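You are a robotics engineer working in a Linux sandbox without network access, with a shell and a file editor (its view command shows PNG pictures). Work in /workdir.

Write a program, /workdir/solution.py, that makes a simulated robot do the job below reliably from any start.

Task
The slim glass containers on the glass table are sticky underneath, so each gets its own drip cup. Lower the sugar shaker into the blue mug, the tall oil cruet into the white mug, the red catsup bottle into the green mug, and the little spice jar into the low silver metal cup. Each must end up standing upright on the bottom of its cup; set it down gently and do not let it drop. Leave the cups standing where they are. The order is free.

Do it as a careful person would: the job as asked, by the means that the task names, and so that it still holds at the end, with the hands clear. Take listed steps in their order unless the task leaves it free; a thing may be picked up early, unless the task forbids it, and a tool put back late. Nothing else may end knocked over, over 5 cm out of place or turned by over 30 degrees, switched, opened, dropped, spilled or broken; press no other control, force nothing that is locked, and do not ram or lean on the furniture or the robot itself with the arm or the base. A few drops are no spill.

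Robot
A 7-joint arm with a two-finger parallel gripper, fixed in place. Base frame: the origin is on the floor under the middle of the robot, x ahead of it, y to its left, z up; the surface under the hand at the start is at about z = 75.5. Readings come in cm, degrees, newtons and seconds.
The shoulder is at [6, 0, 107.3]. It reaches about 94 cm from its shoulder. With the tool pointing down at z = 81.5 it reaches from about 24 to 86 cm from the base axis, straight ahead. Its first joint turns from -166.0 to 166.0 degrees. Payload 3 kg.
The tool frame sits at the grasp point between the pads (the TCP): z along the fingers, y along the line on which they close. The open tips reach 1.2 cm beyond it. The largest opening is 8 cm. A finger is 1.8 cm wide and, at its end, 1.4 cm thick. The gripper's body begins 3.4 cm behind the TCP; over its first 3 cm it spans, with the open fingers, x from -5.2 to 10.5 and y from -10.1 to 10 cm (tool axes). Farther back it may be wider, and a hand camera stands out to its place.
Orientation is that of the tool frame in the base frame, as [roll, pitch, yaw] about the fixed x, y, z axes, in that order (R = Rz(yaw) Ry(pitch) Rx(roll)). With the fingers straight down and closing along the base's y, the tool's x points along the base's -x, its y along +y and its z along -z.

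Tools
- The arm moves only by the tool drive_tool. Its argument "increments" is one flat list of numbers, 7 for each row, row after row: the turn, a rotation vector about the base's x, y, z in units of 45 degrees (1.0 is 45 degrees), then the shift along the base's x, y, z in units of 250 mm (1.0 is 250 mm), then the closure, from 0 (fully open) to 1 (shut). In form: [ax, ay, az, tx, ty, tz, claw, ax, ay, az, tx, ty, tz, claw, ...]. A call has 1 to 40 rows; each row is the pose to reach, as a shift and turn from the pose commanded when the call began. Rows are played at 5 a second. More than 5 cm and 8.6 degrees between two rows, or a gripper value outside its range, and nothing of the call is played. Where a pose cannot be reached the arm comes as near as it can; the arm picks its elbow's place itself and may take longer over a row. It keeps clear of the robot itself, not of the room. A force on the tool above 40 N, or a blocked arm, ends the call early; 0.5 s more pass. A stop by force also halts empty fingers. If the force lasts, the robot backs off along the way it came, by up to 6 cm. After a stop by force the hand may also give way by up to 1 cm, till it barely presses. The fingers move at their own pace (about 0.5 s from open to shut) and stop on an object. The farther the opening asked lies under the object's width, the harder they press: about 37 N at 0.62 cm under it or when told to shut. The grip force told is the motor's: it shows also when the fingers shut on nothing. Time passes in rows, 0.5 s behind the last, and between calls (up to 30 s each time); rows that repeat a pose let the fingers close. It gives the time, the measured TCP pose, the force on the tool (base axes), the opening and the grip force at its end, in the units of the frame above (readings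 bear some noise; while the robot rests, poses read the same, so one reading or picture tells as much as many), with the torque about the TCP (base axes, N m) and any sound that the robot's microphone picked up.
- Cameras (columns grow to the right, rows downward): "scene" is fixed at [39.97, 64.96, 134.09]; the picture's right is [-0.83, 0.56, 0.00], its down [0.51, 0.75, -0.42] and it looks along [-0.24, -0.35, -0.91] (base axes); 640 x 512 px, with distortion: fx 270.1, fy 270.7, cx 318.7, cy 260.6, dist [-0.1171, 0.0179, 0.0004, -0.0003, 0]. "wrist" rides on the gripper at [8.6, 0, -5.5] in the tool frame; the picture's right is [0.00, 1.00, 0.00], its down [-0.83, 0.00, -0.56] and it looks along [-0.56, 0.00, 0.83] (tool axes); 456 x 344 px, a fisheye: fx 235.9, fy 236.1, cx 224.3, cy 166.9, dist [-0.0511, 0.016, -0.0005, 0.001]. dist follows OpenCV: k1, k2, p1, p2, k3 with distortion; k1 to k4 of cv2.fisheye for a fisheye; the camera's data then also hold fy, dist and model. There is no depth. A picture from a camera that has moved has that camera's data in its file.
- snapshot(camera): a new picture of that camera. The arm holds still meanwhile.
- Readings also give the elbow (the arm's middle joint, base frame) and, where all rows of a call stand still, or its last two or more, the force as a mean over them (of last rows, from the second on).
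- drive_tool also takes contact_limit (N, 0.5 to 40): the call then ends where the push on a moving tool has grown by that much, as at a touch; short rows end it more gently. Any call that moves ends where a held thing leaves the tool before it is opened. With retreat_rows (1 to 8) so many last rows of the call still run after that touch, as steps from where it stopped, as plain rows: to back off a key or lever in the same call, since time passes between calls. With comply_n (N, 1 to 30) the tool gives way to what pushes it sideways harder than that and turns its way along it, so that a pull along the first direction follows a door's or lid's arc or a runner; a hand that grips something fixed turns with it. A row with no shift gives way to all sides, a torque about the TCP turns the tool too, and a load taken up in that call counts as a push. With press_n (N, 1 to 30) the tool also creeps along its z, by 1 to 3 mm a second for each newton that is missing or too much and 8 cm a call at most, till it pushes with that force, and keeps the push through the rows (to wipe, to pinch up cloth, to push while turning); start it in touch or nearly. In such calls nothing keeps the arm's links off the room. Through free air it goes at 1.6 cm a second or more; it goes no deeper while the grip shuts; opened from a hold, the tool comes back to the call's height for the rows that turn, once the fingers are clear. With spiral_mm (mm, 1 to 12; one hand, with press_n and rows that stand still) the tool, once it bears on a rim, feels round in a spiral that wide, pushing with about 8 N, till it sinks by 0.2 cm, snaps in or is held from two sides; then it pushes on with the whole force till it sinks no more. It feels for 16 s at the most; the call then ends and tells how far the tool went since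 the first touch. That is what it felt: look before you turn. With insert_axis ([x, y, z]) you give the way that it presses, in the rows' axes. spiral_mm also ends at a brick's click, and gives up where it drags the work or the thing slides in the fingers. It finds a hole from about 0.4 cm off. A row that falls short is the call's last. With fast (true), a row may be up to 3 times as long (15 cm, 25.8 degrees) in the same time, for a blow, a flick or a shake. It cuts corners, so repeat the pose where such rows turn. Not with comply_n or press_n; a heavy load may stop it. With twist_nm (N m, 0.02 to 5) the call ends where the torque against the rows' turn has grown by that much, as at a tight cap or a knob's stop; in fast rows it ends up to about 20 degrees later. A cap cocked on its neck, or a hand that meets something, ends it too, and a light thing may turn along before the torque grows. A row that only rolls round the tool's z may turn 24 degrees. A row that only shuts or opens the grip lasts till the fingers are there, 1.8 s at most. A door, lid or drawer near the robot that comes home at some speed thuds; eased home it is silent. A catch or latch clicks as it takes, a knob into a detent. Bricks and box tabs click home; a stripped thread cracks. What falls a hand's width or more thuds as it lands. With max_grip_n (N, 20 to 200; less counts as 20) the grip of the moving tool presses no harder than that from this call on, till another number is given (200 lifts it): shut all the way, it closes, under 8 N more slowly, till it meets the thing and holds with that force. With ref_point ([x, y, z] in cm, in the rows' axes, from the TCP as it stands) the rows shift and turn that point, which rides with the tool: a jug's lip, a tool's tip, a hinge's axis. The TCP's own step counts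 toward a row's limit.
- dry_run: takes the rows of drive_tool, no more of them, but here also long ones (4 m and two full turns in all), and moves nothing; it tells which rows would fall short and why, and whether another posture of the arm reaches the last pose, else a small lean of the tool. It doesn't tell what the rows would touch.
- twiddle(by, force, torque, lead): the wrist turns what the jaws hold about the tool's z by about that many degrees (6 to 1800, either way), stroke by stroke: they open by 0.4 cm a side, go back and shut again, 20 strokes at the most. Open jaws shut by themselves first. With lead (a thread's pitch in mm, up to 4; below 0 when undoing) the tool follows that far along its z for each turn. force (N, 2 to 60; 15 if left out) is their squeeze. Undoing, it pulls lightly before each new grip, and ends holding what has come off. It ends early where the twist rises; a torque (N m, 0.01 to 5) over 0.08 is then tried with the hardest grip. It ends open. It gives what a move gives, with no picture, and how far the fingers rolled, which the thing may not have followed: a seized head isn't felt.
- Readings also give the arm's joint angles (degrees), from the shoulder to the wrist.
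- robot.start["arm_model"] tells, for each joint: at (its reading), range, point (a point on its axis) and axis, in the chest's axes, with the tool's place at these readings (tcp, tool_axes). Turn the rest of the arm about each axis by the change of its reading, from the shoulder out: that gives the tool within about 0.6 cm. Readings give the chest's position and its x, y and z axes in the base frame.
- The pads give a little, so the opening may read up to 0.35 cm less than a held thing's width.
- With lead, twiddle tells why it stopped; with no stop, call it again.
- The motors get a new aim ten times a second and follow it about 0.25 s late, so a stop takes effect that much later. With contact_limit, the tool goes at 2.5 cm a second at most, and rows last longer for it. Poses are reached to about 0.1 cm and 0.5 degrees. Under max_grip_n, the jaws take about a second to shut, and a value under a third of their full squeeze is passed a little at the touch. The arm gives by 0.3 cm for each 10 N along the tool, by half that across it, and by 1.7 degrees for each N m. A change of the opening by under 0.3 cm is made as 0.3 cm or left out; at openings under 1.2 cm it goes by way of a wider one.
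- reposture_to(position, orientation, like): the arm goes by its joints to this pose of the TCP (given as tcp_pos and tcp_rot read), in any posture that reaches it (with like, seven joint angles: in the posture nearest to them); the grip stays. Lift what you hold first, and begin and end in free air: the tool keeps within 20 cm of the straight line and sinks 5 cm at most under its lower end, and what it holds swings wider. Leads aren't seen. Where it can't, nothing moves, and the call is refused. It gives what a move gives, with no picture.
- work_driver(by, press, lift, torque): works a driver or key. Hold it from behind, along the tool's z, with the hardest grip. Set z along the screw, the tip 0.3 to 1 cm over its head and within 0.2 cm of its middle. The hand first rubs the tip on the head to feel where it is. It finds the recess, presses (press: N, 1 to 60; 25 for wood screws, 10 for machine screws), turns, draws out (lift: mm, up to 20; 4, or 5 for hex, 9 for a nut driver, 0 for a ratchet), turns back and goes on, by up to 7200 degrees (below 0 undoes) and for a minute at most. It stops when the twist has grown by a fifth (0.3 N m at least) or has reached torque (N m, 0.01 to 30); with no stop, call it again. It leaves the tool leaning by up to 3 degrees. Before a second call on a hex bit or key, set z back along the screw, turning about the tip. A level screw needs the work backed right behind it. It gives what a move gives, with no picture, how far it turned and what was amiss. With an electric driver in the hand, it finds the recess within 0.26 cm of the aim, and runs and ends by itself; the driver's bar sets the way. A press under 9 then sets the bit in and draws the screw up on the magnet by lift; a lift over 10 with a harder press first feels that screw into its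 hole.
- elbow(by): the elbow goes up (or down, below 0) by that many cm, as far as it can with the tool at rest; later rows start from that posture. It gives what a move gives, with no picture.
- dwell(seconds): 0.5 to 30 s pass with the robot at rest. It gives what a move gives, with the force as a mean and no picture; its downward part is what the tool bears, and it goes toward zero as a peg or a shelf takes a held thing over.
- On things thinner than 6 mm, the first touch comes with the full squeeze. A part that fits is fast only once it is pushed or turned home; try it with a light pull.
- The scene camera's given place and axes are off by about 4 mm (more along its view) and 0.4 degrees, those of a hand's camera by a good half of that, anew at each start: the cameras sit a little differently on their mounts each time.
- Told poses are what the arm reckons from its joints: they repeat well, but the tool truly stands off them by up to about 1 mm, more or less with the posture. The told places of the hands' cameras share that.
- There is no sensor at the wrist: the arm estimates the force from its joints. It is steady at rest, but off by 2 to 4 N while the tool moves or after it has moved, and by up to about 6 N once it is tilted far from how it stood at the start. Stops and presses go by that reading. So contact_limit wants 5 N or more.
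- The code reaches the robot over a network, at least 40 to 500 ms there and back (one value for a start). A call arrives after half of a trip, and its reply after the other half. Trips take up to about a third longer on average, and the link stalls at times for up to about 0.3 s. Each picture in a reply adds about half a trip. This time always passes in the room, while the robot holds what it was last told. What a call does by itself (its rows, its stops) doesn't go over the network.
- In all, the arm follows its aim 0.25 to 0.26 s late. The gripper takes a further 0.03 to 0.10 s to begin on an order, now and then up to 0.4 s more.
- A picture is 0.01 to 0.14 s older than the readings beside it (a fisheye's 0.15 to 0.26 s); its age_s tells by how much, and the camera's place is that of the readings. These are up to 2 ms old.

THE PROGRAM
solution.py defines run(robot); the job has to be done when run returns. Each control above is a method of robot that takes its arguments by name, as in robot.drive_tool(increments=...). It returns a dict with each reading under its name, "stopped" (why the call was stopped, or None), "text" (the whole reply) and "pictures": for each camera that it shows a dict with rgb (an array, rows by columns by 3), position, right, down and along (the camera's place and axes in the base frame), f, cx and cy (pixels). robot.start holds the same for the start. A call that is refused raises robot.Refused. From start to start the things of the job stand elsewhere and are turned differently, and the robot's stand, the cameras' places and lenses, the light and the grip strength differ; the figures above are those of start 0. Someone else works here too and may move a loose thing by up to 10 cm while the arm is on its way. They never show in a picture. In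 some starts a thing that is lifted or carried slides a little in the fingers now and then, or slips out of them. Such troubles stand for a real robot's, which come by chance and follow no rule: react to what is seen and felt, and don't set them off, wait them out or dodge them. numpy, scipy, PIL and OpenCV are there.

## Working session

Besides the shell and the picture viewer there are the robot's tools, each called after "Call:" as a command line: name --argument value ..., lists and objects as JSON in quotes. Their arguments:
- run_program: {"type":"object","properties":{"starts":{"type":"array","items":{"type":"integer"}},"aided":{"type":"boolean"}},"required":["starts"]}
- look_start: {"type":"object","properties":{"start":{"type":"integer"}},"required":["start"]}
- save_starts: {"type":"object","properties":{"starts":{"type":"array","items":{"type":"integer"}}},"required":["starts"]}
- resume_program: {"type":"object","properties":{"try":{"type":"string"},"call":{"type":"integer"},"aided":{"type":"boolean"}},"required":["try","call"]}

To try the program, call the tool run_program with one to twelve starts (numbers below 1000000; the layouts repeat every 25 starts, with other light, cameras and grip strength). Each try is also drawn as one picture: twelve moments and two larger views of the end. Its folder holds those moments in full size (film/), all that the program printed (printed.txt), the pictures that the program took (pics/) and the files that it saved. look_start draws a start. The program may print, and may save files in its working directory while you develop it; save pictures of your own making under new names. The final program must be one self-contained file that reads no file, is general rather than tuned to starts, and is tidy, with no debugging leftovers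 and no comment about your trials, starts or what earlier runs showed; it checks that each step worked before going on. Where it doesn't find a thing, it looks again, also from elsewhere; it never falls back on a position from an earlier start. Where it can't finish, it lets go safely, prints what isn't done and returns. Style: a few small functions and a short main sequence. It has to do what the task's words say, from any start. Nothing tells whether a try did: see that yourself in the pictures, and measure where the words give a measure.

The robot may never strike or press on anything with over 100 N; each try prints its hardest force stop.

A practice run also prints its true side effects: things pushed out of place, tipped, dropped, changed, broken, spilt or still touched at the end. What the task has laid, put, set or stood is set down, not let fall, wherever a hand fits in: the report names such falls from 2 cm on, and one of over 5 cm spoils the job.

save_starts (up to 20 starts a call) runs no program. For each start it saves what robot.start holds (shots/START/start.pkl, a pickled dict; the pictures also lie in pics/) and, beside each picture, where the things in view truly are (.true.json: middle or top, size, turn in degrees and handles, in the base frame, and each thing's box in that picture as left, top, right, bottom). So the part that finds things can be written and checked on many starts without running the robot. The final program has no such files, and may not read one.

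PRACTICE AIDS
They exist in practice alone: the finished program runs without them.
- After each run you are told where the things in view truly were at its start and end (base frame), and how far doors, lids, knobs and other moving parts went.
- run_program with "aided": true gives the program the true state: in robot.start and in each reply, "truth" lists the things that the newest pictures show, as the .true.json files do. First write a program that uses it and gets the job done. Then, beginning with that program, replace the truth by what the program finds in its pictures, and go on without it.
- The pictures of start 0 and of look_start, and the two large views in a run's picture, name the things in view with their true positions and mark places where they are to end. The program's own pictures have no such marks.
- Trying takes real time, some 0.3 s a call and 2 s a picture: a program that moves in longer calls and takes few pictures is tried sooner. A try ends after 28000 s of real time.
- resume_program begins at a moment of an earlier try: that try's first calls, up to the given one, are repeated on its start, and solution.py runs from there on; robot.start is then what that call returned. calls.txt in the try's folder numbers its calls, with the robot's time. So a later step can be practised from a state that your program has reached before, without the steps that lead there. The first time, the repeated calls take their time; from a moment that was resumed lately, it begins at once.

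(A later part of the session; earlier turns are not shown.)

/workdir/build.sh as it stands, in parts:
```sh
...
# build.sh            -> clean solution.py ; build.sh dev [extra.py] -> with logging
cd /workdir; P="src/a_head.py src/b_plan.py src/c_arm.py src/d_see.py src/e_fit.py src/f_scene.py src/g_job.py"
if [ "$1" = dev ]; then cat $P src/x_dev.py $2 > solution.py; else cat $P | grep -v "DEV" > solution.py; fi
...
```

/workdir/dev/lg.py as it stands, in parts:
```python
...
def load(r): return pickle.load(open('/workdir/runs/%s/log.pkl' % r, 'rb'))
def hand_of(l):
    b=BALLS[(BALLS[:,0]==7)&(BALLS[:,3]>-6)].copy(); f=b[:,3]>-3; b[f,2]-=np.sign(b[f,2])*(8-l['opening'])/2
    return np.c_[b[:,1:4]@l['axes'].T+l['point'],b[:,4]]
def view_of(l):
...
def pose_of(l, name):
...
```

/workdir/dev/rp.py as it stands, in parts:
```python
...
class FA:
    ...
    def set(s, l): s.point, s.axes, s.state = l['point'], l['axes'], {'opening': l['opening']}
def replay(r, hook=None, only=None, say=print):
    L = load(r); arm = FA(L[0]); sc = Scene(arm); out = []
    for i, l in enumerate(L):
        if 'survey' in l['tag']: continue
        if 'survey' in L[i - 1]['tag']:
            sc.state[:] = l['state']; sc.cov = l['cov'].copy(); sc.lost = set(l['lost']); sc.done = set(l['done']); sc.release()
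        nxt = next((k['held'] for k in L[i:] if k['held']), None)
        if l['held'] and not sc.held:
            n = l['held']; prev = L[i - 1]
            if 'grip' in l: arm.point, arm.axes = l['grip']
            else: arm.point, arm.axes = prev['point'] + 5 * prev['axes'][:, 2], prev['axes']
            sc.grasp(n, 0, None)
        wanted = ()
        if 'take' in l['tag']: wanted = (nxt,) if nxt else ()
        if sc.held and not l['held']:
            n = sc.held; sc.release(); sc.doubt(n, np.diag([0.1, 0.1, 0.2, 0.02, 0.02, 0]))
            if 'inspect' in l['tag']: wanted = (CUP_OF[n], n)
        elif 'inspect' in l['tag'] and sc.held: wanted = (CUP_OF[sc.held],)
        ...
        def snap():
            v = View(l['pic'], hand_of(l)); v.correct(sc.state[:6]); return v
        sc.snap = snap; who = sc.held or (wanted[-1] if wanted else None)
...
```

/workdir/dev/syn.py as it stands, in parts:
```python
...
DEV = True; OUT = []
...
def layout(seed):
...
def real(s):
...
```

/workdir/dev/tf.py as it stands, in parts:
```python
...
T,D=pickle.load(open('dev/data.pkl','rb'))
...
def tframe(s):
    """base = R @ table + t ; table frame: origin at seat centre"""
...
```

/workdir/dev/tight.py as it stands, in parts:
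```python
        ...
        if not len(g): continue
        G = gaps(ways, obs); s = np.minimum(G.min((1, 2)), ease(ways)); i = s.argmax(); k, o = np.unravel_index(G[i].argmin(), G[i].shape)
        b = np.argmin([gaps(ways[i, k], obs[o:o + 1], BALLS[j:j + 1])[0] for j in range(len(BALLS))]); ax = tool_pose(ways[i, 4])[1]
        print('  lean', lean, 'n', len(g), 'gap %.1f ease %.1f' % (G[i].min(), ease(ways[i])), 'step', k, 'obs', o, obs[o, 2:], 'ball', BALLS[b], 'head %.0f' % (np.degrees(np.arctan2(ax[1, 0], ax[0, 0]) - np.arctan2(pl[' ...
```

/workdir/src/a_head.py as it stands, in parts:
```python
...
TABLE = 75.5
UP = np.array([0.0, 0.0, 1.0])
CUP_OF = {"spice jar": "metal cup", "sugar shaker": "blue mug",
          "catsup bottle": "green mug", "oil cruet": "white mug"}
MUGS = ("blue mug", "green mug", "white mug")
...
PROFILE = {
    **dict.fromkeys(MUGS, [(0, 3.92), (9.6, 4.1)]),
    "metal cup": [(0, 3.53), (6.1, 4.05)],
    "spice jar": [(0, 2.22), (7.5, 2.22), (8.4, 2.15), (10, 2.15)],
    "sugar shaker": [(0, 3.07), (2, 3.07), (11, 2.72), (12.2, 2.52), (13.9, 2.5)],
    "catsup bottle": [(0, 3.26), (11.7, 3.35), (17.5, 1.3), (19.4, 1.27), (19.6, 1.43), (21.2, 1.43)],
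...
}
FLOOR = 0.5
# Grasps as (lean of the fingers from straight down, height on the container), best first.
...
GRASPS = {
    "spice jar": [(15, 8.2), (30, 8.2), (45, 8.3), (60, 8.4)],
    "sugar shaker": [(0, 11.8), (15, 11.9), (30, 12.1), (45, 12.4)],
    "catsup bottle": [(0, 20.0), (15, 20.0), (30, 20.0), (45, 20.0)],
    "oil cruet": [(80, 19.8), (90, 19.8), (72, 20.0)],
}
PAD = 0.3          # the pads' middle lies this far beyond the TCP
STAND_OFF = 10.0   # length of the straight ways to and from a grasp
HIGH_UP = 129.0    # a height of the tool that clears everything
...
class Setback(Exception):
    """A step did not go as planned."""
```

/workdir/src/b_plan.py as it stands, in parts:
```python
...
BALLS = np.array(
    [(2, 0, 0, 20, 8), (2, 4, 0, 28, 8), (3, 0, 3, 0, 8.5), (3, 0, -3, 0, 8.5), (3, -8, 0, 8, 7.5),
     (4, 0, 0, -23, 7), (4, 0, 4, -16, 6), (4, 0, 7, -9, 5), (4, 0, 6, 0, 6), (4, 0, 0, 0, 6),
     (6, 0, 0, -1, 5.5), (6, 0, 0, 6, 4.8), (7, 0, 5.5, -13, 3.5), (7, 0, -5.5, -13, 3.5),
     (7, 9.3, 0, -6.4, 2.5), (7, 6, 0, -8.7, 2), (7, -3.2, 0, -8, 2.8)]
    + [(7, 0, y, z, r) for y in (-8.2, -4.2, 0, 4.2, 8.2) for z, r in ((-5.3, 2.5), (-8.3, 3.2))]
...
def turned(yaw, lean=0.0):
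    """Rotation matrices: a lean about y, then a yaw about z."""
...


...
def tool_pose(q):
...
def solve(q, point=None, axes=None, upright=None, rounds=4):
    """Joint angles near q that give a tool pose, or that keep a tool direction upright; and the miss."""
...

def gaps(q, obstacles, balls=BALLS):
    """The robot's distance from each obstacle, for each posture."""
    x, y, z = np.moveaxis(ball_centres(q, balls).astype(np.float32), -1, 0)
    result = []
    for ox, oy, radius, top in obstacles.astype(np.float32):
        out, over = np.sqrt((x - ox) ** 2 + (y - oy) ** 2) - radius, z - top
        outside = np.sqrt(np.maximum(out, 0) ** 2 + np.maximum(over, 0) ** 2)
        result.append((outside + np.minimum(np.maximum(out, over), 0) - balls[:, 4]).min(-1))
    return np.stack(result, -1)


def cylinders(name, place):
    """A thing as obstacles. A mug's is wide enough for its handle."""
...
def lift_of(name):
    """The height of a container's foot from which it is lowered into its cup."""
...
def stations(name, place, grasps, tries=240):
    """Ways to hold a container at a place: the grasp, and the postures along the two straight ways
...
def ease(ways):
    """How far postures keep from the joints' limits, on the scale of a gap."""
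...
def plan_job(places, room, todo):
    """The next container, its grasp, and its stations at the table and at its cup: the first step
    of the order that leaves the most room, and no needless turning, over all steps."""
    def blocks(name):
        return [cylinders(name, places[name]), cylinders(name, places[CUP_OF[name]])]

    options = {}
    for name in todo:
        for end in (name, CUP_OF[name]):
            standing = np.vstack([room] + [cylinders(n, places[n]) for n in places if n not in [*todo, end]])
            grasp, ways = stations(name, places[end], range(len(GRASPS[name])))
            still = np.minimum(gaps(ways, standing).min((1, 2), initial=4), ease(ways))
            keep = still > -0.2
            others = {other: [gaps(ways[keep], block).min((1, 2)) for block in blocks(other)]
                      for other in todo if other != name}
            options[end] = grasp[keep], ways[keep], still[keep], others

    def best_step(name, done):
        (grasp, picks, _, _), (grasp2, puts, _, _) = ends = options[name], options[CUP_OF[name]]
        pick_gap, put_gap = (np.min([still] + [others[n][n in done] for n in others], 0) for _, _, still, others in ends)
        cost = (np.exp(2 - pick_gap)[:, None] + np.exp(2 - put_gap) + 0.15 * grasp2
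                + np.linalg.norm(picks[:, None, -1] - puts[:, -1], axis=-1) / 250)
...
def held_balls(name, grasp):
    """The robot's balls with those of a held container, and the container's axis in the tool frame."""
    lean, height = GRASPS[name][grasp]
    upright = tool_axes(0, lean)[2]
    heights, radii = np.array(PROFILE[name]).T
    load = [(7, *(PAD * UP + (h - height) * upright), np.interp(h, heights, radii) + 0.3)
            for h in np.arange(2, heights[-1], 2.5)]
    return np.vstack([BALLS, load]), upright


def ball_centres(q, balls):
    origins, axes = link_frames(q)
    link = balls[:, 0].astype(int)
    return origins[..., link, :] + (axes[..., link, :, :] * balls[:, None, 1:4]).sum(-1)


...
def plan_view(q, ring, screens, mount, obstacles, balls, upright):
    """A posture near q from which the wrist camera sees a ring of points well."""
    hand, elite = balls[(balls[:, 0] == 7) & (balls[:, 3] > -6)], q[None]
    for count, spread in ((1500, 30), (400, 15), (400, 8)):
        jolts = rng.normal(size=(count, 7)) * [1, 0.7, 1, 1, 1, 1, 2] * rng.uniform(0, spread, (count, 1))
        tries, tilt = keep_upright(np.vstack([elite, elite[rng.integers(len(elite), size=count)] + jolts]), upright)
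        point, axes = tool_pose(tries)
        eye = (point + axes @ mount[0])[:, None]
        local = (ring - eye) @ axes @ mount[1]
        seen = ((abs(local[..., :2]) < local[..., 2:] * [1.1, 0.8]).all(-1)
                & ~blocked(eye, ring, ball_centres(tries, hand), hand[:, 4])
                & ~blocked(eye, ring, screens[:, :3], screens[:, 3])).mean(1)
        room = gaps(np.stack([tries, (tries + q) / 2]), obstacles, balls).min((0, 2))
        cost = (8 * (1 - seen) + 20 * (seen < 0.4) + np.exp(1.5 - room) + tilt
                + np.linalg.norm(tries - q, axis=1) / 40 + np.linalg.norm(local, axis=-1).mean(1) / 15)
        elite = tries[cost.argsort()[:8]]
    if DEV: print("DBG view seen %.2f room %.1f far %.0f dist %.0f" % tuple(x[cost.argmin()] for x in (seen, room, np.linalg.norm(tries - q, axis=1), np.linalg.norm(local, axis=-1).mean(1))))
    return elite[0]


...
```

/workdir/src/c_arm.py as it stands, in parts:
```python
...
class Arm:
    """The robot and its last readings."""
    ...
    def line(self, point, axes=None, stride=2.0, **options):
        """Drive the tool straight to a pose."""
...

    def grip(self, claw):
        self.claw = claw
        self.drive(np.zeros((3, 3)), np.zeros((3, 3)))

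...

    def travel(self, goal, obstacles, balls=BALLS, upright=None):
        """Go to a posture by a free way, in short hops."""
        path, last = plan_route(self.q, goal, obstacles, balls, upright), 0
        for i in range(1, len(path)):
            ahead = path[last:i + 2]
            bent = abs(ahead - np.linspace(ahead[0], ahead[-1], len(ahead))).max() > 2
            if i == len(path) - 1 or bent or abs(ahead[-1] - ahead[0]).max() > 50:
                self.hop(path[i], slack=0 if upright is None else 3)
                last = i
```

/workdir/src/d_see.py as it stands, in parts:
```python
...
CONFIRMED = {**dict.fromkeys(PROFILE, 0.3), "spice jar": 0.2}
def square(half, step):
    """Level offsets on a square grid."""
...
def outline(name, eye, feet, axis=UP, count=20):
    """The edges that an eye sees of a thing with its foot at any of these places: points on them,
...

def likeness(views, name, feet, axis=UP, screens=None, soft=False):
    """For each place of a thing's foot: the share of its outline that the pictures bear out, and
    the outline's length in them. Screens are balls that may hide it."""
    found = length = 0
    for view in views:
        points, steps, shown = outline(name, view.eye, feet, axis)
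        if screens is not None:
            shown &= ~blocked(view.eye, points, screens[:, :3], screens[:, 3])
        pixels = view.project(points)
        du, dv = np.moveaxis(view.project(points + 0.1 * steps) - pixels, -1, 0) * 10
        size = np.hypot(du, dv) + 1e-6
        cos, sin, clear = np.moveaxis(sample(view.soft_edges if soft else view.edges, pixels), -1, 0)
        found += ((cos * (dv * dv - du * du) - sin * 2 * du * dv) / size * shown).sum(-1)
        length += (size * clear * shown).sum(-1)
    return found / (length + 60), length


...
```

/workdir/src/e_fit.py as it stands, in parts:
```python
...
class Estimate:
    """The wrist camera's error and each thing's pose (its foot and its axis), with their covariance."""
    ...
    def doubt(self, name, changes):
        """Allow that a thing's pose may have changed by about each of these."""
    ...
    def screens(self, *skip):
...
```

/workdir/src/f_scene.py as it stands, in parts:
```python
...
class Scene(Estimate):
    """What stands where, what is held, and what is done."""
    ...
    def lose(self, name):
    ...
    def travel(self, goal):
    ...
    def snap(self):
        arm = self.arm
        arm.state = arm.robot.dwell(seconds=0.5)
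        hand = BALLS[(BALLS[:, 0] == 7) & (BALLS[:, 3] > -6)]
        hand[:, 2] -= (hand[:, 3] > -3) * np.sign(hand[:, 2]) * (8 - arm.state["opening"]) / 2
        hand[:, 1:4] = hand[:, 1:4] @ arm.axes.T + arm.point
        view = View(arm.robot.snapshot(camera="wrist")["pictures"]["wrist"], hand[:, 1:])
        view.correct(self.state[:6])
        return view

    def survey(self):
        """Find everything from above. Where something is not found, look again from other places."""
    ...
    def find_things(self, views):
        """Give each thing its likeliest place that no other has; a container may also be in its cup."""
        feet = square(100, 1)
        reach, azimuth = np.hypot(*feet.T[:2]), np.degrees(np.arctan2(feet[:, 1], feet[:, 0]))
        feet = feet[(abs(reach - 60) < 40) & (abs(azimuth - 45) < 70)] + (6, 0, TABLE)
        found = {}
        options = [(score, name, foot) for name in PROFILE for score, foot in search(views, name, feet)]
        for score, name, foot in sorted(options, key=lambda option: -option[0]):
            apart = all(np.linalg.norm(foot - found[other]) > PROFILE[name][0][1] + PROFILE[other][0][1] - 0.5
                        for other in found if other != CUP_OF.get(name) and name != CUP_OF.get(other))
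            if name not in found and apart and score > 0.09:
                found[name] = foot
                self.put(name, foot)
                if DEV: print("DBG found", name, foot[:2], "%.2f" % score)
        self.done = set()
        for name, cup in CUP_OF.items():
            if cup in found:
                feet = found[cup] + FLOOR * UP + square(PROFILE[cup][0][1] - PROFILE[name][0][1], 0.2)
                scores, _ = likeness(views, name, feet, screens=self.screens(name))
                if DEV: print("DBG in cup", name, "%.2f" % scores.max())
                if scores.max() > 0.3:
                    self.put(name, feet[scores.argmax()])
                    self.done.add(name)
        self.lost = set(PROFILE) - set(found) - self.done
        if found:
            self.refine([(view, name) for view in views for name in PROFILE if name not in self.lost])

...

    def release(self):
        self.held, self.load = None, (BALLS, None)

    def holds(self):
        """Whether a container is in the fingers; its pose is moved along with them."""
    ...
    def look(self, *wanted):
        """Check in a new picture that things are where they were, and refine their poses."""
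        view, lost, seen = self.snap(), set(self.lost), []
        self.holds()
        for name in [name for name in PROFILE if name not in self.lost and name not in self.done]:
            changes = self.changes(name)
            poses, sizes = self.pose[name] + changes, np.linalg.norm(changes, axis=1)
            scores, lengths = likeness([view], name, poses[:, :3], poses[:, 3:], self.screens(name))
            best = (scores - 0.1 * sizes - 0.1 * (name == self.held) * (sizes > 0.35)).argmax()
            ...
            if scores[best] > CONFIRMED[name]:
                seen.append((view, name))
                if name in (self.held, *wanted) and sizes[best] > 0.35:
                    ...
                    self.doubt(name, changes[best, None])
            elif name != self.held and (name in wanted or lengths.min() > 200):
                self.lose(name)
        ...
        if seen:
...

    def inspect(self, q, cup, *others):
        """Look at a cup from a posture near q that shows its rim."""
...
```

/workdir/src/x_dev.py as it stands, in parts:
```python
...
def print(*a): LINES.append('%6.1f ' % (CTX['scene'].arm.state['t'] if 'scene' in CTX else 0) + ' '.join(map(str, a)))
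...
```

```bash
cd /workdir; python - <<'EOF'
import sys,json,glob; sys.path.insert(0,'dev')
from tf import *
import collections
A=collections.defaultdict(list)
for s in range(25):
    a,R,t=tframe(s)
    for c in ('scene','wrist'):
        for x in json.load(open(f'shots/{s}/pics/000_{c}.true.json'))['things']:
            if 'centre' in x and not any(k in x['name'] for k in ('mug','shaker','cruet','jar','catsup','cup')):
                p=R.T@(np.array(x['centre'])-t); A[x['name']].append((*p.round(0),x.get('size'),round(np.hypot(x['centre'][0]-6,x['centre'][1]))))
for k,v in A.items(): print(k,len(v),sorted(set((float(a),float(b),float(c)) for a,b,c,_,_ in v))[:5],v[0][3],'reach',min(x[4] for x in v))
EOF
cat > dev/t5.py <<'EOF'
exec(open('/workdir/dev/lg.py').read())
import collections; S = collections.defaultdict(list)
for d in sorted(glob.glob('/workdir/runs/01[89]_*'))[::2]:
    L = load(d.split('/')[-1]); first = next(l for l in L if 'survey' not in l['tag'])
    for l in L:
        if 'survey' in l['tag']: continue
        e = Estimate(); e.state[:] = l['state']; v = view_of(l)
        for n in l['done']:
            p = pose_of(first, n)
            if min(np.hypot(*(q[:2] - p[:2])) for q in e.pose.values()) < 6: continue
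            for m in (n, CUP_OF[n]):
                sc, ln = likeness([v], m, p[:3] + square(.6, .2), screens=e.screens(m))
                if ln.min() > 200: S[m].append(sc.max())
for n, v in S.items(): print(n, len(v), np.percentile(v, [25, 50, 75, 90, 100]))
EOF
python dev/t5.py
```

```text
shopping list 12 [(58.0, -58.0, 76.0)] None reach 29
quilted mat 8 [(68.0, -30.0, 76.0)] None reach 56
sugar shaker 20 [0.05 0.07 0.14 0.17 0.2 ]
blue mug 18 [0.05 0.07 0.11 0.17 0.21]
spice jar 12 [0.03 0.04 0.05 0.07 0.12]
metal cup 9 [0.06 0.07 0.09 0.1  0.11]
oil cruet 23 [-0.01  0.06  0.1   0.12  0.15]
white mug 24 [0.04 0.06 0.1  0.11 0.18]
catsup bottle 24 [0.06 0.09 0.15 0.16 0.21]
green mug 27 [0.04 0.07 0.12 0.15 0.2 ]
```

```bash
cd /workdir; python - <<'EOF'
def sub(f, old, new, n=1):
    s = open('src/' + f).read(); assert s.count(old) >= 1, (f, old); open('src/' + f, 'w').write(s.replace(old, new))
# jar: narrower opening, one more lean
sub('a_head.py', '(45, 8.3), (60, 8.4)],', '(45, 8.3), (60, 8.4), (75, 8.4)],')
sub('a_head.py', 'PAD = 0.3 ', '''# How far the fingers open for each container; for the jar they must fit in low between the mugs.
OPENING = {**dict.fromkeys(CUP_OF, 8.0), "spice jar": 6.0}
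PAD = 0.3 ''')
sub('b_plan.py', '''def gaps(q, obstacles, balls=BALLS):''', '''def body(opening):
    """The robot's balls with the fingers at an opening."""
    balls = BALLS.copy()
    balls[-4:, 2] -= np.sign(balls[-4:, 2]) * (8 - opening) / 2
    return balls


def gaps(q, obstacles, balls):''')
sub('b_plan.py', 'gaps(ways, standing).min', 'gaps(ways, standing, balls).min')
sub('b_plan.py', 'gaps(ways[keep], block).min', 'gaps(ways[keep], block, balls).min')
sub('b_plan.py', '''    for name in todo:
        for end in''', '''    for name in todo:
        balls = body(OPENING[name])
        for end in''')
sub('b_plan.py', 'np.vstack([BALLS, load]), upright', 'np.vstack([body(OPENING[name]), load]), upright')
sub('b_plan.py', '''np.exp(1.5 - room) + tilt
''', '''np.exp(1.5 - room) + tilt + (level - point[:, 2]).clip(0) / 2
''')
sub('b_plan.py', "hand, elite = balls[(balls[:, 0] == 7) & (balls[:, 3] > -6)], q[None]", "hand, level, elite = hand_of(balls), tool_pose(q)[0][2], q[None]")
sub('b_plan.py', 'def ball_centres(', '''def hand_of(balls):
    """Those balls that the wrist camera can see."""
    return balls[(balls[:, 0] == 7) & (balls[:, 3] > -6)]


def ball_centres(''')
sub('c_arm.py', '''    def grip(self, claw):
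        self.claw = claw
''', '''    def grip(self, opening):
        self.claw = 1 - opening / 8
''')
sub('c_arm.py', 'def travel(self, goal, obstacles, balls=BALLS, upright=None):', 'def travel(self, goal, obstacles, balls, upright):')
sub('f_scene.py', '''        hand = BALLS[(BALLS[:, 0] == 7) & (BALLS[:, 3] > -6)]
        hand[:, 2] -= (hand[:, 3] > -3) * np.sign(hand[:, 2]) * (8 - arm.state["opening"]) / 2
''', '''        hand = hand_of(body(arm.state["opening"]))
''')
sub('f_scene.py', '''        self.done = set()
        for name, cup''', '''        was_done, self.done = self.done, set()
        for name, cup''')
sub('f_scene.py', 'if scores.max() > 0.3:', 'if scores.max() > CONFIRMED[name] * (0.75 if name in was_done else 1.1):')
sub('f_scene.py', 'elif name != self.held and (name in wanted or lengths.min() > 200):', 'elif name in wanted or name != self.held and lengths.min() > 200 and scores[best] < 0.6 * CONFIRMED[name]:')
sub('f_scene.py', '''    def release(self):
        self.held, self.load = None, (BALLS, None)
''', '''    def release(self):
        self.held, self.load = None, (body(OPENING[self.held]), None)
''')
EOF
cat > src/g_job.py <<'EOF'


# ---------------------------------------------------------------- the job

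def back_off(arm, name, distance=STAND_OFF):
    """Open the fingers from a container and draw them back along themselves."""
    arm.grip(OPENING[name])
    arm.line(arm.point - distance * arm.axes[:, 2])


def take(arm, scene, name, grasp, station):
    """Go to a container, looking at it on the way, grip it and lift it."""
    scene.travel(station[0])
    arm.grip(OPENING[name])
    start, axes, height = arm.point, tool_pose(station[0])[1], GRASPS[name][grasp][1]
    try:
        for short, options in ((5, {}), (0, {"stride": 0.5, "contact_limit": 8})):
            scene.look(name)
            goal = scene.pose[name][:3] + height * UP - (PAD + short) * axes[:, 2]
            if not arm.line(goal, axes, **options) or np.linalg.norm(arm.point - goal) > 0.5:
                raise Setback(f"the fingers did not get to the {name}")
        arm.grip(0)
        if abs(arm.state["opening"] - 2 * np.interp(height, *np.transpose(PROFILE[name]))) > 0.9:
            raise Setback(f"the fingers did not close on the {name}")
    except Setback:
        scene.lose(name)
        back_off(arm, name, np.linalg.norm(arm.point - start))
        raise
    scene.grasp(name, grasp, station)
    if not arm.line(arm.point + lift_of(name) * UP) or not scene.holds():
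        raise Setback(f"the {name} did not come up")


def foot_to(arm, scene, place, height, stride, turn=np.eye(3)):
    """Bring the held container's foot to a height over a place. False if it touches something first."""
    if not scene.holds():
        raise Setback("the container has slipped out")
    lever = arm.point - scene.pose[scene.held][:3]
    return arm.line((*place, TABLE + height) + turn @ lever, turn @ arm.axes, stride, contact_limit=6)


def seat(arm, scene):
    """The catsup bottle's facets can lodge on its mug's wall, just short of the floor. Try it at
    other turns, as far as the arm has room, and leave it at the one where it sinks deepest."""
    foot = scene.pose[scene.held][:3]
    place, axes, angles = foot[:2].copy(), arm.axes, np.array(sorted(range(-32, 33, 4), key=abs))
    turns = turned(angles)
    points = foot + turns @ (arm.point - foot) - np.linspace(0, STAND_OFF, 3)[:, None, None] * (turns @ axes[:, 2])
    q, miss = solve(np.tile(arm.q, (3, len(angles), 1)), points, turns @ axes, rounds=10)
    free = (miss.max(0) < 0.1) & (gaps(q, scene.obstacles(), BALLS).min((0, 2)) > 1)

    def tap(angle):
        arm.line(arm.point + 0.5 * UP)
        foot_to(arm, scene, place, FLOOR + 0.9, 0.5, turned(angle) @ axes @ arm.axes.T)
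        foot_to(arm, scene, place, -0.8, 0.15)
        scene.holds()
        if DEV: print("DBG tap", angle, foot - (*place, TABLE))
        return foot[2]

    depths = {0: foot[2]}
    for angle in sorted(angles[free][1:9]):
        if foot[2] > TABLE + SEATED:
            depths[angle] = tap(angle)
    if foot[2] > min(depths.values()) + 0.04:
        tap(min(depths, key=depths.get))


def set_down(arm, scene, place):
    """Lower the held container till it touches. Let go if it then stands; if not, raise it again."""
    name, stands = scene.held, False
    rim, pose = PROFILE[CUP_OF[name]][-1][0], scene.pose[name]
    level = Rotation.from_rotvec(np.cross(pose[3:], UP) * (np.hypot(*pose[3:5]) > 0.015)).as_matrix()
    steps = [(rim + 0.9, 0.5, level), (rim + 0.4, 0.5), (rim - 1.2, 0.25), (FLOOR + 1.2, 0.5), (-0.8, 0.15)]
    touched = not all(foot_to(arm, scene, place, *step) for step in steps)
    if DEV: scene.holds(); print("DBG touch", touched, pose - (*place, TABLE, *UP), arm.state["ft_force"], arm.state["torque"])
    try:
        scene.look()
        stands = touched and pose[2] < TABLE + FLOOR + 1
        if stands and name == "catsup bottle":
            seat(arm, scene)
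    finally:
        if stands:
            scene.release()
            back_off(arm, name)
        else:
            arm.line(arm.point + (TABLE + rim + 1.5 - pose[2]) * UP, stride=1)
    return stands


def deliver(arm, scene, name, station):
    """Carry the held container to its cup, stand it in there, and check that it stands."""
    cup = CUP_OF[name]
    scene.inspect(station[-1], cup)
    scene.travel(station[-1])
    scene.look()
    aims = [(0, 0)] * 2 + list(itertools.product((0.25, 0.5), (0, 120, 240, 60, 180, 300)))
    if not any(set_down(arm, scene, scene.places[cup] + size * turned(angle)[:2, 0]) for size, angle in aims):
        raise Setback(f"the {name} did not go into the {cup}")
    scene.doubt(name, np.diag([0.1, 0.1, 0.2, 0.02, 0.02, 0]))
    scene.inspect(arm.q, cup, name)
    off = scene.pose[name] - scene.pose[cup]
    if DEV: print("DBG stands", off)
    if np.hypot(*off[:2]) > 2 or off[2] > FLOOR + 1.2 or np.hypot(*off[3:5]) > 0.1:
        scene.lose(name)
        raise Setback(f"the {name} does not stand in the {cup}")
    scene.done.add(name)


def put_back(arm, scene):
    """Stand the held container on the table again: where it stood, or on a free spot among the things."""
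    scene.look()
    name, (origin, grasp, station) = scene.held, scene.origin
    scene.travel(station[-1])
    scene.look()
    if set_down(arm, scene, origin):
        return
    obstacles = scene.obstacles()
    for place in [origin + part * (other - origin) for part in (0.3, 0.5, 0.7) for other in scene.places.values()]:
        if (np.hypot(*(obstacles[1:, :2] - place).T) - obstacles[1:, 2]).min() > 5:
            for station in stations(name, place, [grasp])[1]:
                if gaps(station, obstacles, BALLS).min() > 1.5:
                    scene.origin = place, grasp, station
    raise Setback(f"the {name} could not be put back there")


def run(robot):
    arm = Arm(robot)
    scene, tries = Scene(arm), dict.fromkeys(CUP_OF, 0)
    arm.line(arm.point * (1, 1, 0) + HIGH_UP * UP, stride=4.5)
    for rounds_left in range(24, 0, -1):
        try:
            if scene.holds():
                put_back(arm, scene)
            if scene.stale:
                arm.grip(8)
                scene.survey()
            known = {name: place for name, place in scene.places.items() if name not in scene.lost}
            todo = [name for name, cup in CUP_OF.items()
                    if name in known and cup in known and name not in scene.done and tries[name] < 4]
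            if not todo or rounds_left < 5:
                break
            name, grasp, pick, put = plan_job(known, scene.obstacles(*known), todo)
            tries[name] += 1
            take(arm, scene, name, grasp, pick)
            deliver(arm, scene, name, put)
        except Setback as setback:
            print(f"Setback: {setback}.")
    for name, cup in CUP_OF.items():
        print(f"The {name} {'stands' if name in scene.done else 'is NOT'} in the {cup}.")
EOF
sed -i 's/^FLOOR = 0.5$/FLOOR = 0.5        # a cup'"'"'s floor lies about this high\nSEATED = 0.72      # a foot that is lower than this is on a mug'"'"'s floor/' src/a_head.py
sed -i 's/gaps(ways, obs)/gaps(ways, obs, body(6))/; s/BALLS\[j:j + 1\]/body(6)[j:j + 1]/' dev/tight.py
export OMP_NUM_THREADS=1; (for s in 14 19 27 61 70 73 76 83 87; do python dev/syn.py $s $((s+1)) | tail -1; done > /tmp/a.txt & for s in 101 110 124 126 129 133 137 138; do python dev/syn.py $s $((s+1)) | tail -1; done > /tmp/b.txt; wait); cat /tmp/a.txt /tmp/b.txt; python dev/pv.py 0 4 14 20 17 | cut -c1-90
```

```text
14 [('sug', 15, 2.9), ('spi', 30, 0.0), ('oil', 80, 4.0), ('cat', 0, 4.0)] [ 28. -19.] reach 85
19 [('cat', 15, 3.7), ('spi', 60, 1.1), ('oil', 80, 4.0), ('sug', 0, 4.0)] [29. -7.] reach 88
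27 [('cat', 0, 4.0), ('spi', 15, -6.1), ('oil', 80, 2.4), ('sug', 0, 4.0)] [ 28. -15.] reach 85
61 [('sug', 0, 4.0), ('spi', 45, -4.7), ('oil', 80, 4.0), ('cat', 15, 2.9)] [ 34. -15.] reach 78
70 [('oil', 72, 4.0), ('spi', 15, -5.5), ('sug', 15, 2.4), ('cat', 0, 4.0)] [ 37. -16.] reach 90
73 [('oil', 80, 3.5), ('cat', 30, 3.2), ('spi', 45, 0.2), ('sug', 0, 3.2)] [ 31. -20.] reach 77
76 [('cat', 0, 3.0), ('spi', 75, 0.5), ('sug', 45, 2.3), ('oil', 80, 4.0)] [39. -3.] reach 89
83 [('oil', 80, 3.9), ('cat', 15, 1.8), ('spi', 45, 0.2), ('sug', 0, 4.0)] [ 31. -13.] reach 81
87 [('cat', 0, 4.0), None, ('sug', 30, 4.0), ('oil', 80, 4.0)] [29.  3.] reach 90
101 [('cat', 15, 2.5), ('spi', 30, 0.7), ('oil', 80, 4.0), ('sug', 0, 3.9)] [38. -7.] reach 87
110 [('sug', 0, 4.0), None, ('oil', 80, 4.0), ('cat', 45, 3.2)] [31. -7.] reach 88
124 [('sug', 0, 3.5), ('cat', 30, 3.1), ('oil', 80, 4.0), ('spi', 60, 0.4)] [ 27. -17.] reach 80
126 [('sug', 0, 4.0), ('spi', 45, -2.0), ('oil', 80, 4.0), ('cat', 15, 3.4)] [ 31. -16.] reach 79
129 [('cat', 0, 3.5), None, ('oil', 80, 3.8), ('sug', 0, 4.0)] [30. -9.] reach 90
133 [('cat', 0, 4.0), ('spi', 15, -1.5), ('oil', 80, 3.1), ('sug', 0, 3.9)] [ 27. -16.] reach 88
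137 [('oil', 80, 4.0), ('spi', 15, -5.9), ('sug', 45, 2.4), ('cat', 45, 3.9)] [ 35. -12.] reach 90
138 [('cat', 0, 4.0), ('spi', 30, -0.0), ('sug', 15, 2.4), ('oil', 80, 4.0)] [ 36. -18.] reach 85Traceback (most recent call last):
  File "/workdir/dev/pv.py", line 19, in <module>
    q = plan_view(put[-1], ring, sc.screens(cup, name), sc.mount, sc.obstacles(), *held_balls(name, grasp)); dt = time.time() - t0
  File "<string>", line 321, in plan_view
  File "<string>", line 6, in hand_of
IndexError: only integers, slices (`:`), ellipsis (`...`), numpy.newaxis (`None`) and integer or boolean arrays are valid indices
```

```bash
cd /workdir; sed -i 's/def hand_of(l)/def hand_at(l)/; s/hand_of(l))/hand_at(l))/' dev/lg.py dev/rp.py; export OMP_NUM_THREADS=1; python dev/pv.py 0 4 14 20 17 | cut -c1-90 & 
cat > dev/tight2.py <<'EOF'
import sys; args = sys.argv[1:]; sys.argv = sys.argv[:1]; __name__ = 'x'
exec(open('/workdir/dev/syn.py').read()); print = builtins.print
B = body(6)
for a in args:
    pl, room, p = real(int(a[1:])) if a[0] == 'r' else layout(int(a)); print(a, {k: tuple(int(x) for x in p[k].round(0)) for k in ('tin', 'jar', 'blue', 'white', 'green')})
    obs = np.vstack([room] + [cylinders(n, pl[n]) for n in MUGS])
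    for end in ('spice jar', 'metal cup'):
      out = []
      for gi, (lean, h) in enumerate(GRASPS['spice jar']):
        g, ways = stations('spice jar', pl[end], [gi], 1500)
        if not len(g): continue
        G = gaps(ways, obs, B); s = np.minimum(G.min((1, 2)), ease(ways)); i = s.argmax(); k, o = np.unravel_index(G[i].argmin(), G[i].shape)
        b = np.argmin([gaps(ways[i, k], obs[o:o + 1], B[j:j + 1])[0] for j in range(len(B))])
        out.append('%d: %.1f (n%d k%d top%.0f L%d)' % (lean, s[i], (s > -.2).sum(), k, obs[o, 3], B[b, 0]))
      print('   ', end[:5], *out)
EOF
python dev/tight2.py 27 61 70 87 110 126 129 133 137; wait
```

```text
27 {'tin': (28, -15), 'jar': (-1, -45), 'blue': (27, -44), 'white': (43, -23), 'green': (10, -33)}
    spice 15: 6.3 (n720 k1 top200 L3) 30: 5.7 (n578 k1 top200 L3) 45: 5.2 (n514 k4 top84 L7) 60: 4.7 (n378 k4 top112 L2) 75: 3.9 (n103 k0 top112 L2)
    metal 15: -2.5 (n0 k0 top124 L6) 30: 1.4 (n17 k4 top124 L7) 45: 1.8 (n41 k4 top84 L7) 60: 0.6 (n34 k4 top84 L7) 75: -1.3 (n0 k4 top84 L7)
61 {'tin': (34, -15), 'jar': (-5, -32), 'blue': (48, -29), 'white': (24, -39), 'green': (7, -33)}
    spice 45: 0.3 (n84 k4 top85 L7) 60: -0.9 (n0 k4 top85 L7) 75: -2.3 (n0 k4 top85 L7)
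    metal 15: 2.8 (n731 k0 top112 L2) 30: 2.4 (n409 k4 top112 L2) 45: 2.4 (n442 k4 top112 L2) 60: 2.1 (n221 k4 top84 L7) 75: -0.1 (n1 k4 top84 L7)
70 {'tin': (37, -16), 'jar': (-13, -27), 'blue': (46, -30), 'white': (22, -38), 'green': (10, -33)}
    spice 15: 0.8 (n151 k4 top90 L7) 30: 3.1 (n288 k4 top90 L7) 45: 4.3 (n201 k4 top112 L2) 60: 4.2 (n146 k0 top200 L3) 75: 3.8 (n88 k4 top112 L2)
    metal 45: 1.6 (n78 k4 top84 L7) 60: 0.7 (n28 k4 top84 L7) 75: -1.5 (n0 k3 top85 L7)
87 {'tin': (29, 3), 'jar': (-6, -39), 'blue': (42, -37), 'white': (42, -19), 'green': (8, -28)}
    spice 15: 5.9 (n862 k4 top112 L2) 30: 5.9 (n713 k4 top112 L2) 45: 5.9 (n579 k4 top112 L2) 60: 5.7 (n363 k4 top112 L2) 75: 4.7 (n194 k4 top76 L7)
    metal 45: 0.1 (n2 k4 top124 L4) 60: 2.1 (n20 k8 top124 L4) 75: 0.1 (n1 k0 top84 L7)
110 {'tin': (31, -7), 'jar': (2, -32), 'blue': (40, -41), 'white': (22, -38), 'green': (34, -19)}
    spice 15: 4.9 (n810 k4 top90 L7) 30: 5.9 (n600 k4 top112 L2) 45: 5.9 (n363 k4 top112 L2) 60: 5.6 (n294 k4 top112 L2) 75: 4.7 (n100 k4 top76 L7)
    metal 30: -1.3 (n0 k4 top124 L4) 45: -0.5 (n0 k4 top85 L7) 60: -2.3 (n0 k4 top85 L7) 75: -3.9 (n0 k4 top84 L7)
126 {'tin': (31, -16), 'jar': (-2, -29), 'blue': (41, -47), 'white': (25, -37), 'green': (10, -34)}
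    spice 45: 0.9 (n213 k4 top84 L7) 60: -0.6 (n0 k4 top85 L7) 75: -2.2 (n0 k4 top85 L7)
    metal 15: 2.7 (n286 k0 top112 L2) 30: 2.6 (n301 k0 top112 L2) 45: 2.4 (n342 k8 top112 L2) 60: 2.7 (n194 k8 top112 L2) 75: 2.2 (n113 k4 top112 L2)
129 {'tin': (30, -9), 'jar': (-8, -29), 'blue': (39, -49), 'white': (36, -30), 'green': (12, -27)}
    spice 15: 2.3 (n391 k4 top90 L7) 30: 4.3 (n300 k4 top90 L7) 45: 4.6 (n243 k4 top112 L2) 60: 4.6 (n204 k4 top112 L2) 75: 3.7 (n53 k4 top112 L2)
    metal 45: -1.9 (n0 k2 top124 L7) 60: 0.2 (n2 k5 top124 L7) 75: -2.0 (n0 k1 top84 L7)
133 {'tin': (27, -16), 'jar': (-5, -41), 'blue': (36, -45), 'white': (39, -30), 'green': (8, -32)}
    spice 15: 5.8 (n695 k4 top112 L2) 30: 5.7 (n535 k0 top200 L3) 45: 5.7 (n495 k4 top112 L2) 60: 5.4 (n255 k4 top112 L2) 75: 3.7 (n97 k4 top112 L2)
    metal 30: -2.7 (n0 k5 top124 L7) 45: 1.6 (n18 k6 top124 L7) 60: 0.3 (n12 k4 top124 L7) 75: -1.2 (n0 k4 top85 L7)
137 {'tin': (35, -12), 'jar': (-1, -45), 'blue': (43, -22), 'white': (22, -35), 'green': (11, -25)}
    spice 15: 6.8 (n703 k4 top112 L2) 30: 6.7 (n583 k4 top84 L7) 45: 6.6 (n568 k4 top112 L2) 60: 5.8 (n442 k4 top84 L7) 75: 4.7 (n204 k4 top76 L7)
    metal 45: 0.8 (n47 k4 top85 L7) 60: -0.7 (n0 k4 top85 L7) 75: -2.2 (n0 k4 top85 L7)
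0 [('spi', 30, 1.2), ('oil', 80, 1.9), ('sug', 0, 3.9), ('cat', 15, 4.0)] spi 1.00/1.8/8/2
4 [('sug', 0, 3.3), ('cat', 0, 2.7), ('spi', 15, 0.4), ('oil', 80, 3.6)] sug 1.00/2.8/8/24
14 [('spi', 30, 0.5), ('cat', 45, 3.9), ('sug', 15, 2.6), ('oil', 80, 4.0)] spi 1.00/1.9/2
20 [('sug', 30, 2.6), ('oil', 80, 4.0), ('spi', 30, 0.7), ('cat', 0, 3.8)] sug 1.00/2.7/7/
17 [('cat', 0, 4.0), ('spi', 60, 1.1), ('oil', 80, 4.0), ('sug', 30, 2.2)] cat 1.00/3.5/12
```

```bash
cd /workdir; grep "DBG see.*\[" runs/019*/log.txt | cut -c10-140; echo; grep -h "DBG found" runs/01[89]*/log.txt | awk '$1<100{k=$4" "$5; if(!(k in m)||$NF<m[k])m[k]=$NF} END{for(k in m)print k,m[k]}'; grep -h "DBG touch" runs/019*/log.txt | cut -c18- | awk '{print}' | head -50 | cut -c1-60 | paste - - 
```

```text
start123446/log.txt: 137.0 DBG see oil cruet 0.50 555 [-0.13  0.32  0.4   0.01 -0.02  0.  ]
start123446/log.txt: 153.7 DBG see oil cruet 0.44 333 [-0.2  0.4  0.   0.   0.   0. ]
start123446/log.txt: 200.5 DBG see green mug 0.58 166 [-0.4 -0.2  0.   0.   0.   0. ]
start2014/log.txt: 260.6 DBG see oil cruet 0.46 379 [-0.2  0.4  0.   0.   0.   0. ]
start234562/log.txt: 131.8 DBG see oil cruet 0.53 419 [0.  0.6 0.  0.  0.  0. ]
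start3020/log.txt: 330.9 DBG see green mug 0.69 242 [0.4 0.  0.  0.  0.  0. ]
start40000/log.txt: 259.6 DBG see green mug 0.64 263 [-0.4  0.2  0.   0.   0.   0. ]
start456723/log.txt:  68.7 DBG see oil cruet 0.38 354 [-0.4  0.4  0.   0.   0.   0. ]
start50005/log.txt: 253.6 DBG see oil cruet 0.58 501 [ 0.53 -0.45 -0.11 -0.03  0.02 -0.  ]
start60017/log.txt: 101.6 DBG see blue mug 0.66 324 [0.4 0.  0.  0.  0.  0. ]
start60017/log.txt: 101.6 DBG see green mug 0.36 203 [0.4 0.  0.  0.  0.  0. ]

oil cruet 0.31
metal cup 0.23
sugar shaker 0.37
spice jar 0.15
white mug 0.34
blue mug 0.29
green mug 0.20
catsup bottle 0.25
True [ 0.06 -0.07  0.89 -0.01  0.   -0.  ] [-1.1, 0.1, -4.8]	True [ 0.03 -0.02  0.59 -0.   -0.   -0.  ] [-1.1, -0.1, -2.5
True [-0.04 -0.03  0.33 -0.   -0.01 -0.  ] [-1.4, 0.0, 1.6] 	True [-0.    0.1   0.65 -0.    0.   -0.  ] [1.6, 0.8, -1.5] 
True [-0.02 -0.02  0.63 -0.    0.01 -0.  ] [1.2, -0.8, -1.9]	True [ 0.03 -0.01  1.03  0.01 -0.01  0.  ] [-0.9, 1.8, -4.4]
True [-0.01 -0.09  1.05  0.    0.01 -0.  ] [-0.5, -2.4, -3.7	True [-0.    0.03  0.34  0.    0.   -0.  ] [1.5, -1.7, 0.5] 
True [-0.06 -0.02  0.31  0.   -0.01 -0.  ] [-1.1, -0.4, 1.1]	True [-0.01  0.08  0.85  0.   -0.   -0.  ] [-0.4, 0.8, -6.5]
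True [ 0.06  0.03  0.64 -0.01 -0.   -0.  ] [0.0, 1.2, -1.7] 	True [ 0.   -0.02  0.61 -0.    0.   -0.  ] [1.4, -0.9, -3.2]
True [-0.04 -0.02  0.55  0.01 -0.   -0.  ] [-1.6, -0.6, -3.1	True [-0.06  0.    0.67  0.    0.01 -0.  ] [-0.3, 0.5, -1.4]
True [ 0.02 -0.06  0.89  0.    0.   -0.  ] [0.9, 0.4, -4.8] 	True [ 0.03 -0.    0.53 -0.   -0.   -0.  ] [-1.0, 0.5, 3.8] 
True [ 0.02  0.03  0.53  0.   -0.   -0.  ] [-2.0, 0.0, -0.2]	True [-0.02  0.    0.62 -0.    0.   -0.  ] [-0.9, 1.2, -2.6]
True [ 0.05 -0.03  0.24 -0.01 -0.   -0.  ] [-0.4, 0.0, 3.7] 	True [-0.08  0.04  0.99  0.    0.    0.  ] [-1.3, 1.0, -3.5]
True [ 0.08  0.11  0.93 -0.01 -0.01 -0.  ] [-0.9, 0.7, -3.7]	True [-0.01  0.04  0.26 -0.    0.01 -0.  ] [-1.6, -1.2, 1.4]
True [-0.03  0.    0.57  0.   -0.    0.  ] [-0.4, 1.1, -2.2]	True [-0.02  0.11  0.54  0.   -0.   -0.  ] [-3.6, 0.5, -0.4]
True [ 0.05 -0.01  0.21  0.   -0.   -0.  ] [0.9, 0.3, 0.5] [	True [ 0.    0.04  0.54  0.    0.01 -0.  ] [3.1, 1.8, -4.2] 
True [-0.03 -0.03  0.61  0.   -0.   -0.  ] [0.2, 0.9, -0.2] 	True [-0.01  0.1   0.91 -0.    0.   -0.  ] [2.1, 2.1, -5.3] 
True [ 0.01  0.05  0.67  0.01  0.   -0.  ] [0.3, -0.4, -1.8]	True [-0.    0.    0.63 -0.    0.   -0.  ] [0.7, -1.0, -2.1]
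True [0.02 0.03 0.4  0.   0.   0.  ] [1.0, 0.1, 1.4] [-0.11,	True [ 0.01  0.02  0.92  0.01 -0.   -0.  ] [-0.4, -0.1, -3.9
True [ 0.12  0.05  0.9  -0.   -0.01 -0.  ] [-0.5, 0.1, -4.5]	True [ 0.08 -0.02  0.59  0.01  0.01 -0.  ] [-1.8, 0.3, -1.5]
True [ 0.06  0.05  0.43 -0.    0.   -0.  ] [-0.2, -1.8, 1.4]	True [-0.07  0.03  0.61 -0.01  0.01  0.  ] [1.0, -1.7, -1.7]
True [ 0.07 -0.04  1.04 -0.    0.01 -0.  ] [-0.8, -0.5, -5.3	True [ 0.02  0.06  0.59  0.    0.   -0.  ] [-1.4, 2.3, 1.3] 
True [ 0.06  0.05  0.35  0.01  0.   -0.  ] [0.0, -0.9, -0.7]	True [-0.03  0.05  0.63  0.   -0.01 -0.  ] [-1.8, 4.0, -1.9]
True [-0.03  0.06  0.05  0.01 -0.01 -0.  ] [0.5, 0.7, -2.0] 	True [ 0.11  0.03  1.04 -0.   -0.   -0.  ] [0.7, -1.2, -5.5]
True [ 0.05  0.07  0.41  0.    0.   -0.  ] [-0.6, 3.7, -1.7]	True [ 0.01  0.06  0.62  0.01 -0.01 -0.  ] [-2.0, 3.1, -4.6]
True [ 0.08 -0.05  0.61 -0.    0.   -0.  ] [-0.7, 1.1, -4.3]	True [-0.02  0.03  0.58  0.    0.   -0.  ] [0.3, -0.2, -2.1]
True [ 0.03 -0.02  0.67 -0.   -0.   -0.  ] [2.5, 1.4, -2.9] 	True [ 0.   -0.02  0.31  0.   -0.    0.  ] [0.6, -0.1, 1.3] 
True [-0.01 -0.04  1.    0.   -0.    0.  ] [-0.6, 0.1, -3.7]	
```

```bash
cd /workdir; python - <<'EOF'
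def sub(f, old, new, n=1):
    s = open('src/' + f).read(); assert s.count(old) >= 1, (f, old); open('src/' + f, 'w').write(s.replace(old, new))
sub('d_see.py', 'def likeness(views, name, feet, axis=UP, screens=None, soft=False):', 'def likeness(views, name, feet, axis=UP, screens=None, soft=False, count=20):')
sub('d_see.py', 'points, steps, shown = outline(name, view.eye, feet, axis)', 'points, steps, shown = outline(name, view.eye, feet, axis, count)')
sub('f_scene.py', 'poses[:, 3:], self.screens(name))', 'poses[:, 3:], self.screens(name), count=COUNT)')
EOF
cat > dev/t6.py <<'EOF'
__name__ = 'x'; exec(open('/workdir/dev/rp.py').read())
COUNT = int(sys.argv[1]); import collections
R = collections.defaultdict(list)
for d in sorted(glob.glob('/workdir/runs/019_*')):
    r = d.split('/')[-1]; tests = []
    def hook(sc, l, i):
        if sc.held and l['tag'] == 'deliver/look':
            n = sc.held; st, cov = sc.state.copy(), sc.cov.copy(); lost = set(sc.lost)
            def trial(ch):
                sc.state[:] = st; sc.cov = cov.copy(); sc.pose[n] += ch
                try: sc.look()
                except Setback: sc.lost = set(lost)
                return sc.pose[n].copy()
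            base = trial(0); lever, axis, across = st[sc.span[n]][:3] - sc.arm.point, st[sc.span[n]][3:], sc.arm.axes[:, 1]
            swing = np.radians(np.cross(across, [lever, axis]).ravel()); slide = np.r_[-axis, 0, 0, 0]
            for k, ch in dict(s03=-.3 * slide, s10=-1 * slide, w2=2 * swing, w5=-5 * swing, both=3 * swing - .7 * slide).items():
                e = trial(ch) - base; R[n[:3], k].append((np.hypot(*e[:2]), abs(e[2])))
            sc.state[:] = st; sc.cov = cov
    for l, who, before, after, cup in replay(r, hook, say=lambda *a: 0):
        if l['held']: R[who[:3], 'null'].append((np.hypot(*(after - before)[:2]), abs(after - before)[2]))
for k in sorted(R): v = np.array(R[k]); print(k, len(v), 'xy', np.percentile(v[:, 0], [50, 90, 100]), 'z', np.percentile(v[:, 1], [50, 90, 100]))
EOF
sed -i "s/if 'grip' in l: arm/if l.get('grip'): arm/" dev/rp.py; export OMP_NUM_THREADS=1; (python dev/t6.py 20 > /tmp/a.txt & python dev/t6.py 60 > /tmp/b.txt; wait); paste /tmp/a.txt /tmp/b.txt
```

```text
Traceback (most recent call last):
  File "/workdir/dev/t6.py", line 19, in <module>
    for l, who, before, after, cup in replay(r, hook, say=lambda *a: 0):
                                      ~~~~~~^^^^^^^^^^^^^^^^^^^^^^^^^^^
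  File "<string>", line 10, in replay
  File "<string>", line 750, in release
KeyError: None
Traceback (most recent call last):
  File "/workdir/dev/t6.py", line 19, in <module>
    for l, who, before, after, cup in replay(r, hook, say=lambda *a: 0):
                                      ~~~~~~^^^^^^^^^^^^^^^^^^^^^^^^^^^
  File "<string>", line 10, in replay
  File "<string>", line 750, in release
KeyError: None
```

```bash
cd /workdir; sed -i "s/sc.done = set(l\['done'\]); sc.release()/sc.done = set(l['done']); sc.held = None/" dev/rp.py; export OMP_NUM_THREADS=1; (python dev/t6.py 20 > /tmp/a.txt & python dev/t6.py 60 > /tmp/b.txt; wait); paste /tmp/a.txt /tmp/b.txt
```

```text
('cat', 'both') 12 xy [0.02 1.1  1.15] z [0.04 0.08 0.82]	('cat', 'both') 12 xy [0.01 1.11 1.35] z [0.03 0.06 0.08]
('cat', 'null') 36 xy [0.03 0.06 0.12] z [0.02 0.05 0.11]	('cat', 'null') 36 xy [0.04 0.06 0.12] z [0.02 0.05 0.11]
('cat', 's03') 12 xy [0.02 0.04 0.05] z [0.18 0.29 0.38]	('cat', 's03') 12 xy [0.02 0.04 0.05] z [0.18 0.29 0.38]
('cat', 's10') 12 xy [0.   0.01 1.05] z [0.   0.04 1.08]	('cat', 's10') 12 xy [0.   0.01 0.02] z [0.   0.   1.11]
('cat', 'w2') 12 xy [0.84 0.92 0.94] z [0.03 0.05 0.06]	('cat', 'w2') 12 xy [0.84 0.92 0.94] z [0.03 0.05 0.06]
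('cat', 'w5') 12 xy [1.69 1.78 1.93] z [0.07 0.17 0.17]	('cat', 'w5') 12 xy [1.7  1.78 1.93] z [0.07 0.17 0.18]
('oil', 'both') 12 xy [0.6  1.   1.02] z [0.16 0.67 0.69]	('oil', 'both') 12 xy [0.49 1.05 1.08] z [0.06 0.74 0.76]
('oil', 'null') 36 xy [0.04 0.11 0.33] z [0.03 0.05 0.41]	('oil', 'null') 36 xy [0.04 0.09 0.79] z [0.02 0.04 0.12]
('oil', 's03') 12 xy [0.07 0.13 0.32] z [0.3  0.35 0.37]	('oil', 's03') 12 xy [0.06 0.11 0.16] z [0.3  0.35 0.38]
('oil', 's10') 12 xy [0.23 0.57 0.66] z [0.01 0.78 0.96]	('oil', 's10') 12 xy [0.15 0.57 0.86] z [0.02 0.92 1.03]
('oil', 'w2') 12 xy [0.62 0.67 0.67] z [0.05 0.06 0.32]	('oil', 'w2') 12 xy [0.67 0.71 0.72] z [0.06 0.08 0.13]
('oil', 'w5') 12 xy [1.77 1.78 2.06] z [0.06 0.07 0.44]	('oil', 'w5') 12 xy [1.75 1.78 1.78] z [0.06 0.07 0.09]
('spi', 'both') 12 xy [0.04 0.36 0.65] z [0.04 0.61 0.97]	('spi', 'both') 12 xy [0.03 0.63 0.74] z [0.04 0.59 0.93]
('spi', 'null') 36 xy [0.02 0.04 0.08] z [0.03 0.12 0.15]	('spi', 'null') 36 xy [0.02 0.04 0.08] z [0.03 0.12 0.15]
('spi', 's03') 12 xy [0.   0.01 0.02] z [0.03 0.05 0.3 ]	('spi', 's03') 12 xy [0.   0.01 0.02] z [0.03 0.05 0.3 ]
('spi', 's10') 12 xy [0.05 0.15 0.27] z [0.03 0.77 1.19]	('spi', 's10') 12 xy [0.05 0.26 0.27] z [0.02 0.07 1.17]
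('spi', 'w2') 12 xy [0.24 0.31 0.32] z [0.03 0.05 0.05]	('spi', 'w2') 12 xy [0.24 0.31 0.32] z [0.03 0.05 0.05]
('spi', 'w5') 12 xy [0.27 0.78 0.79] z [0.02 0.06 0.07]	('spi', 'w5') 12 xy [0.74 0.78 0.79] z [0.02 0.06 0.16]
('sug', 'both') 13 xy [0.01 0.43 0.96] z [0.04 0.1  0.55]	('sug', 'both') 13 xy [0.01 0.45 0.96] z [0.03 0.13 0.55]
('sug', 'null') 41 xy [0.02 0.05 0.07] z [0.03 0.06 0.1 ]	('sug', 'null') 41 xy [0.02 0.05 0.07] z [0.02 0.06 0.1 ]
('sug', 's03') 13 xy [0.02 0.04 0.06] z [0.18 0.28 0.31]	('sug', 's03') 13 xy [0.02 0.04 0.06] z [0.16 0.26 0.31]
('sug', 's10') 13 xy [0.03 0.13 0.22] z [0.11 1.05 1.26]	('sug', 's10') 13 xy [0.01 0.13 0.22] z [0.01 0.83 1.07]
('sug', 'w2') 13 xy [0.34 0.45 0.46] z [0.04 0.12 0.17]	('sug', 'w2') 13 xy [0.34 0.46 0.46] z [0.05 0.12 0.17]
('sug', 'w5') 13 xy [0.01 0.32 0.97] z [0.01 0.01 0.02]	('sug', 'w5') 13 xy [0.01 0.92 1.13] z [0.01 0.01 0.02]
```

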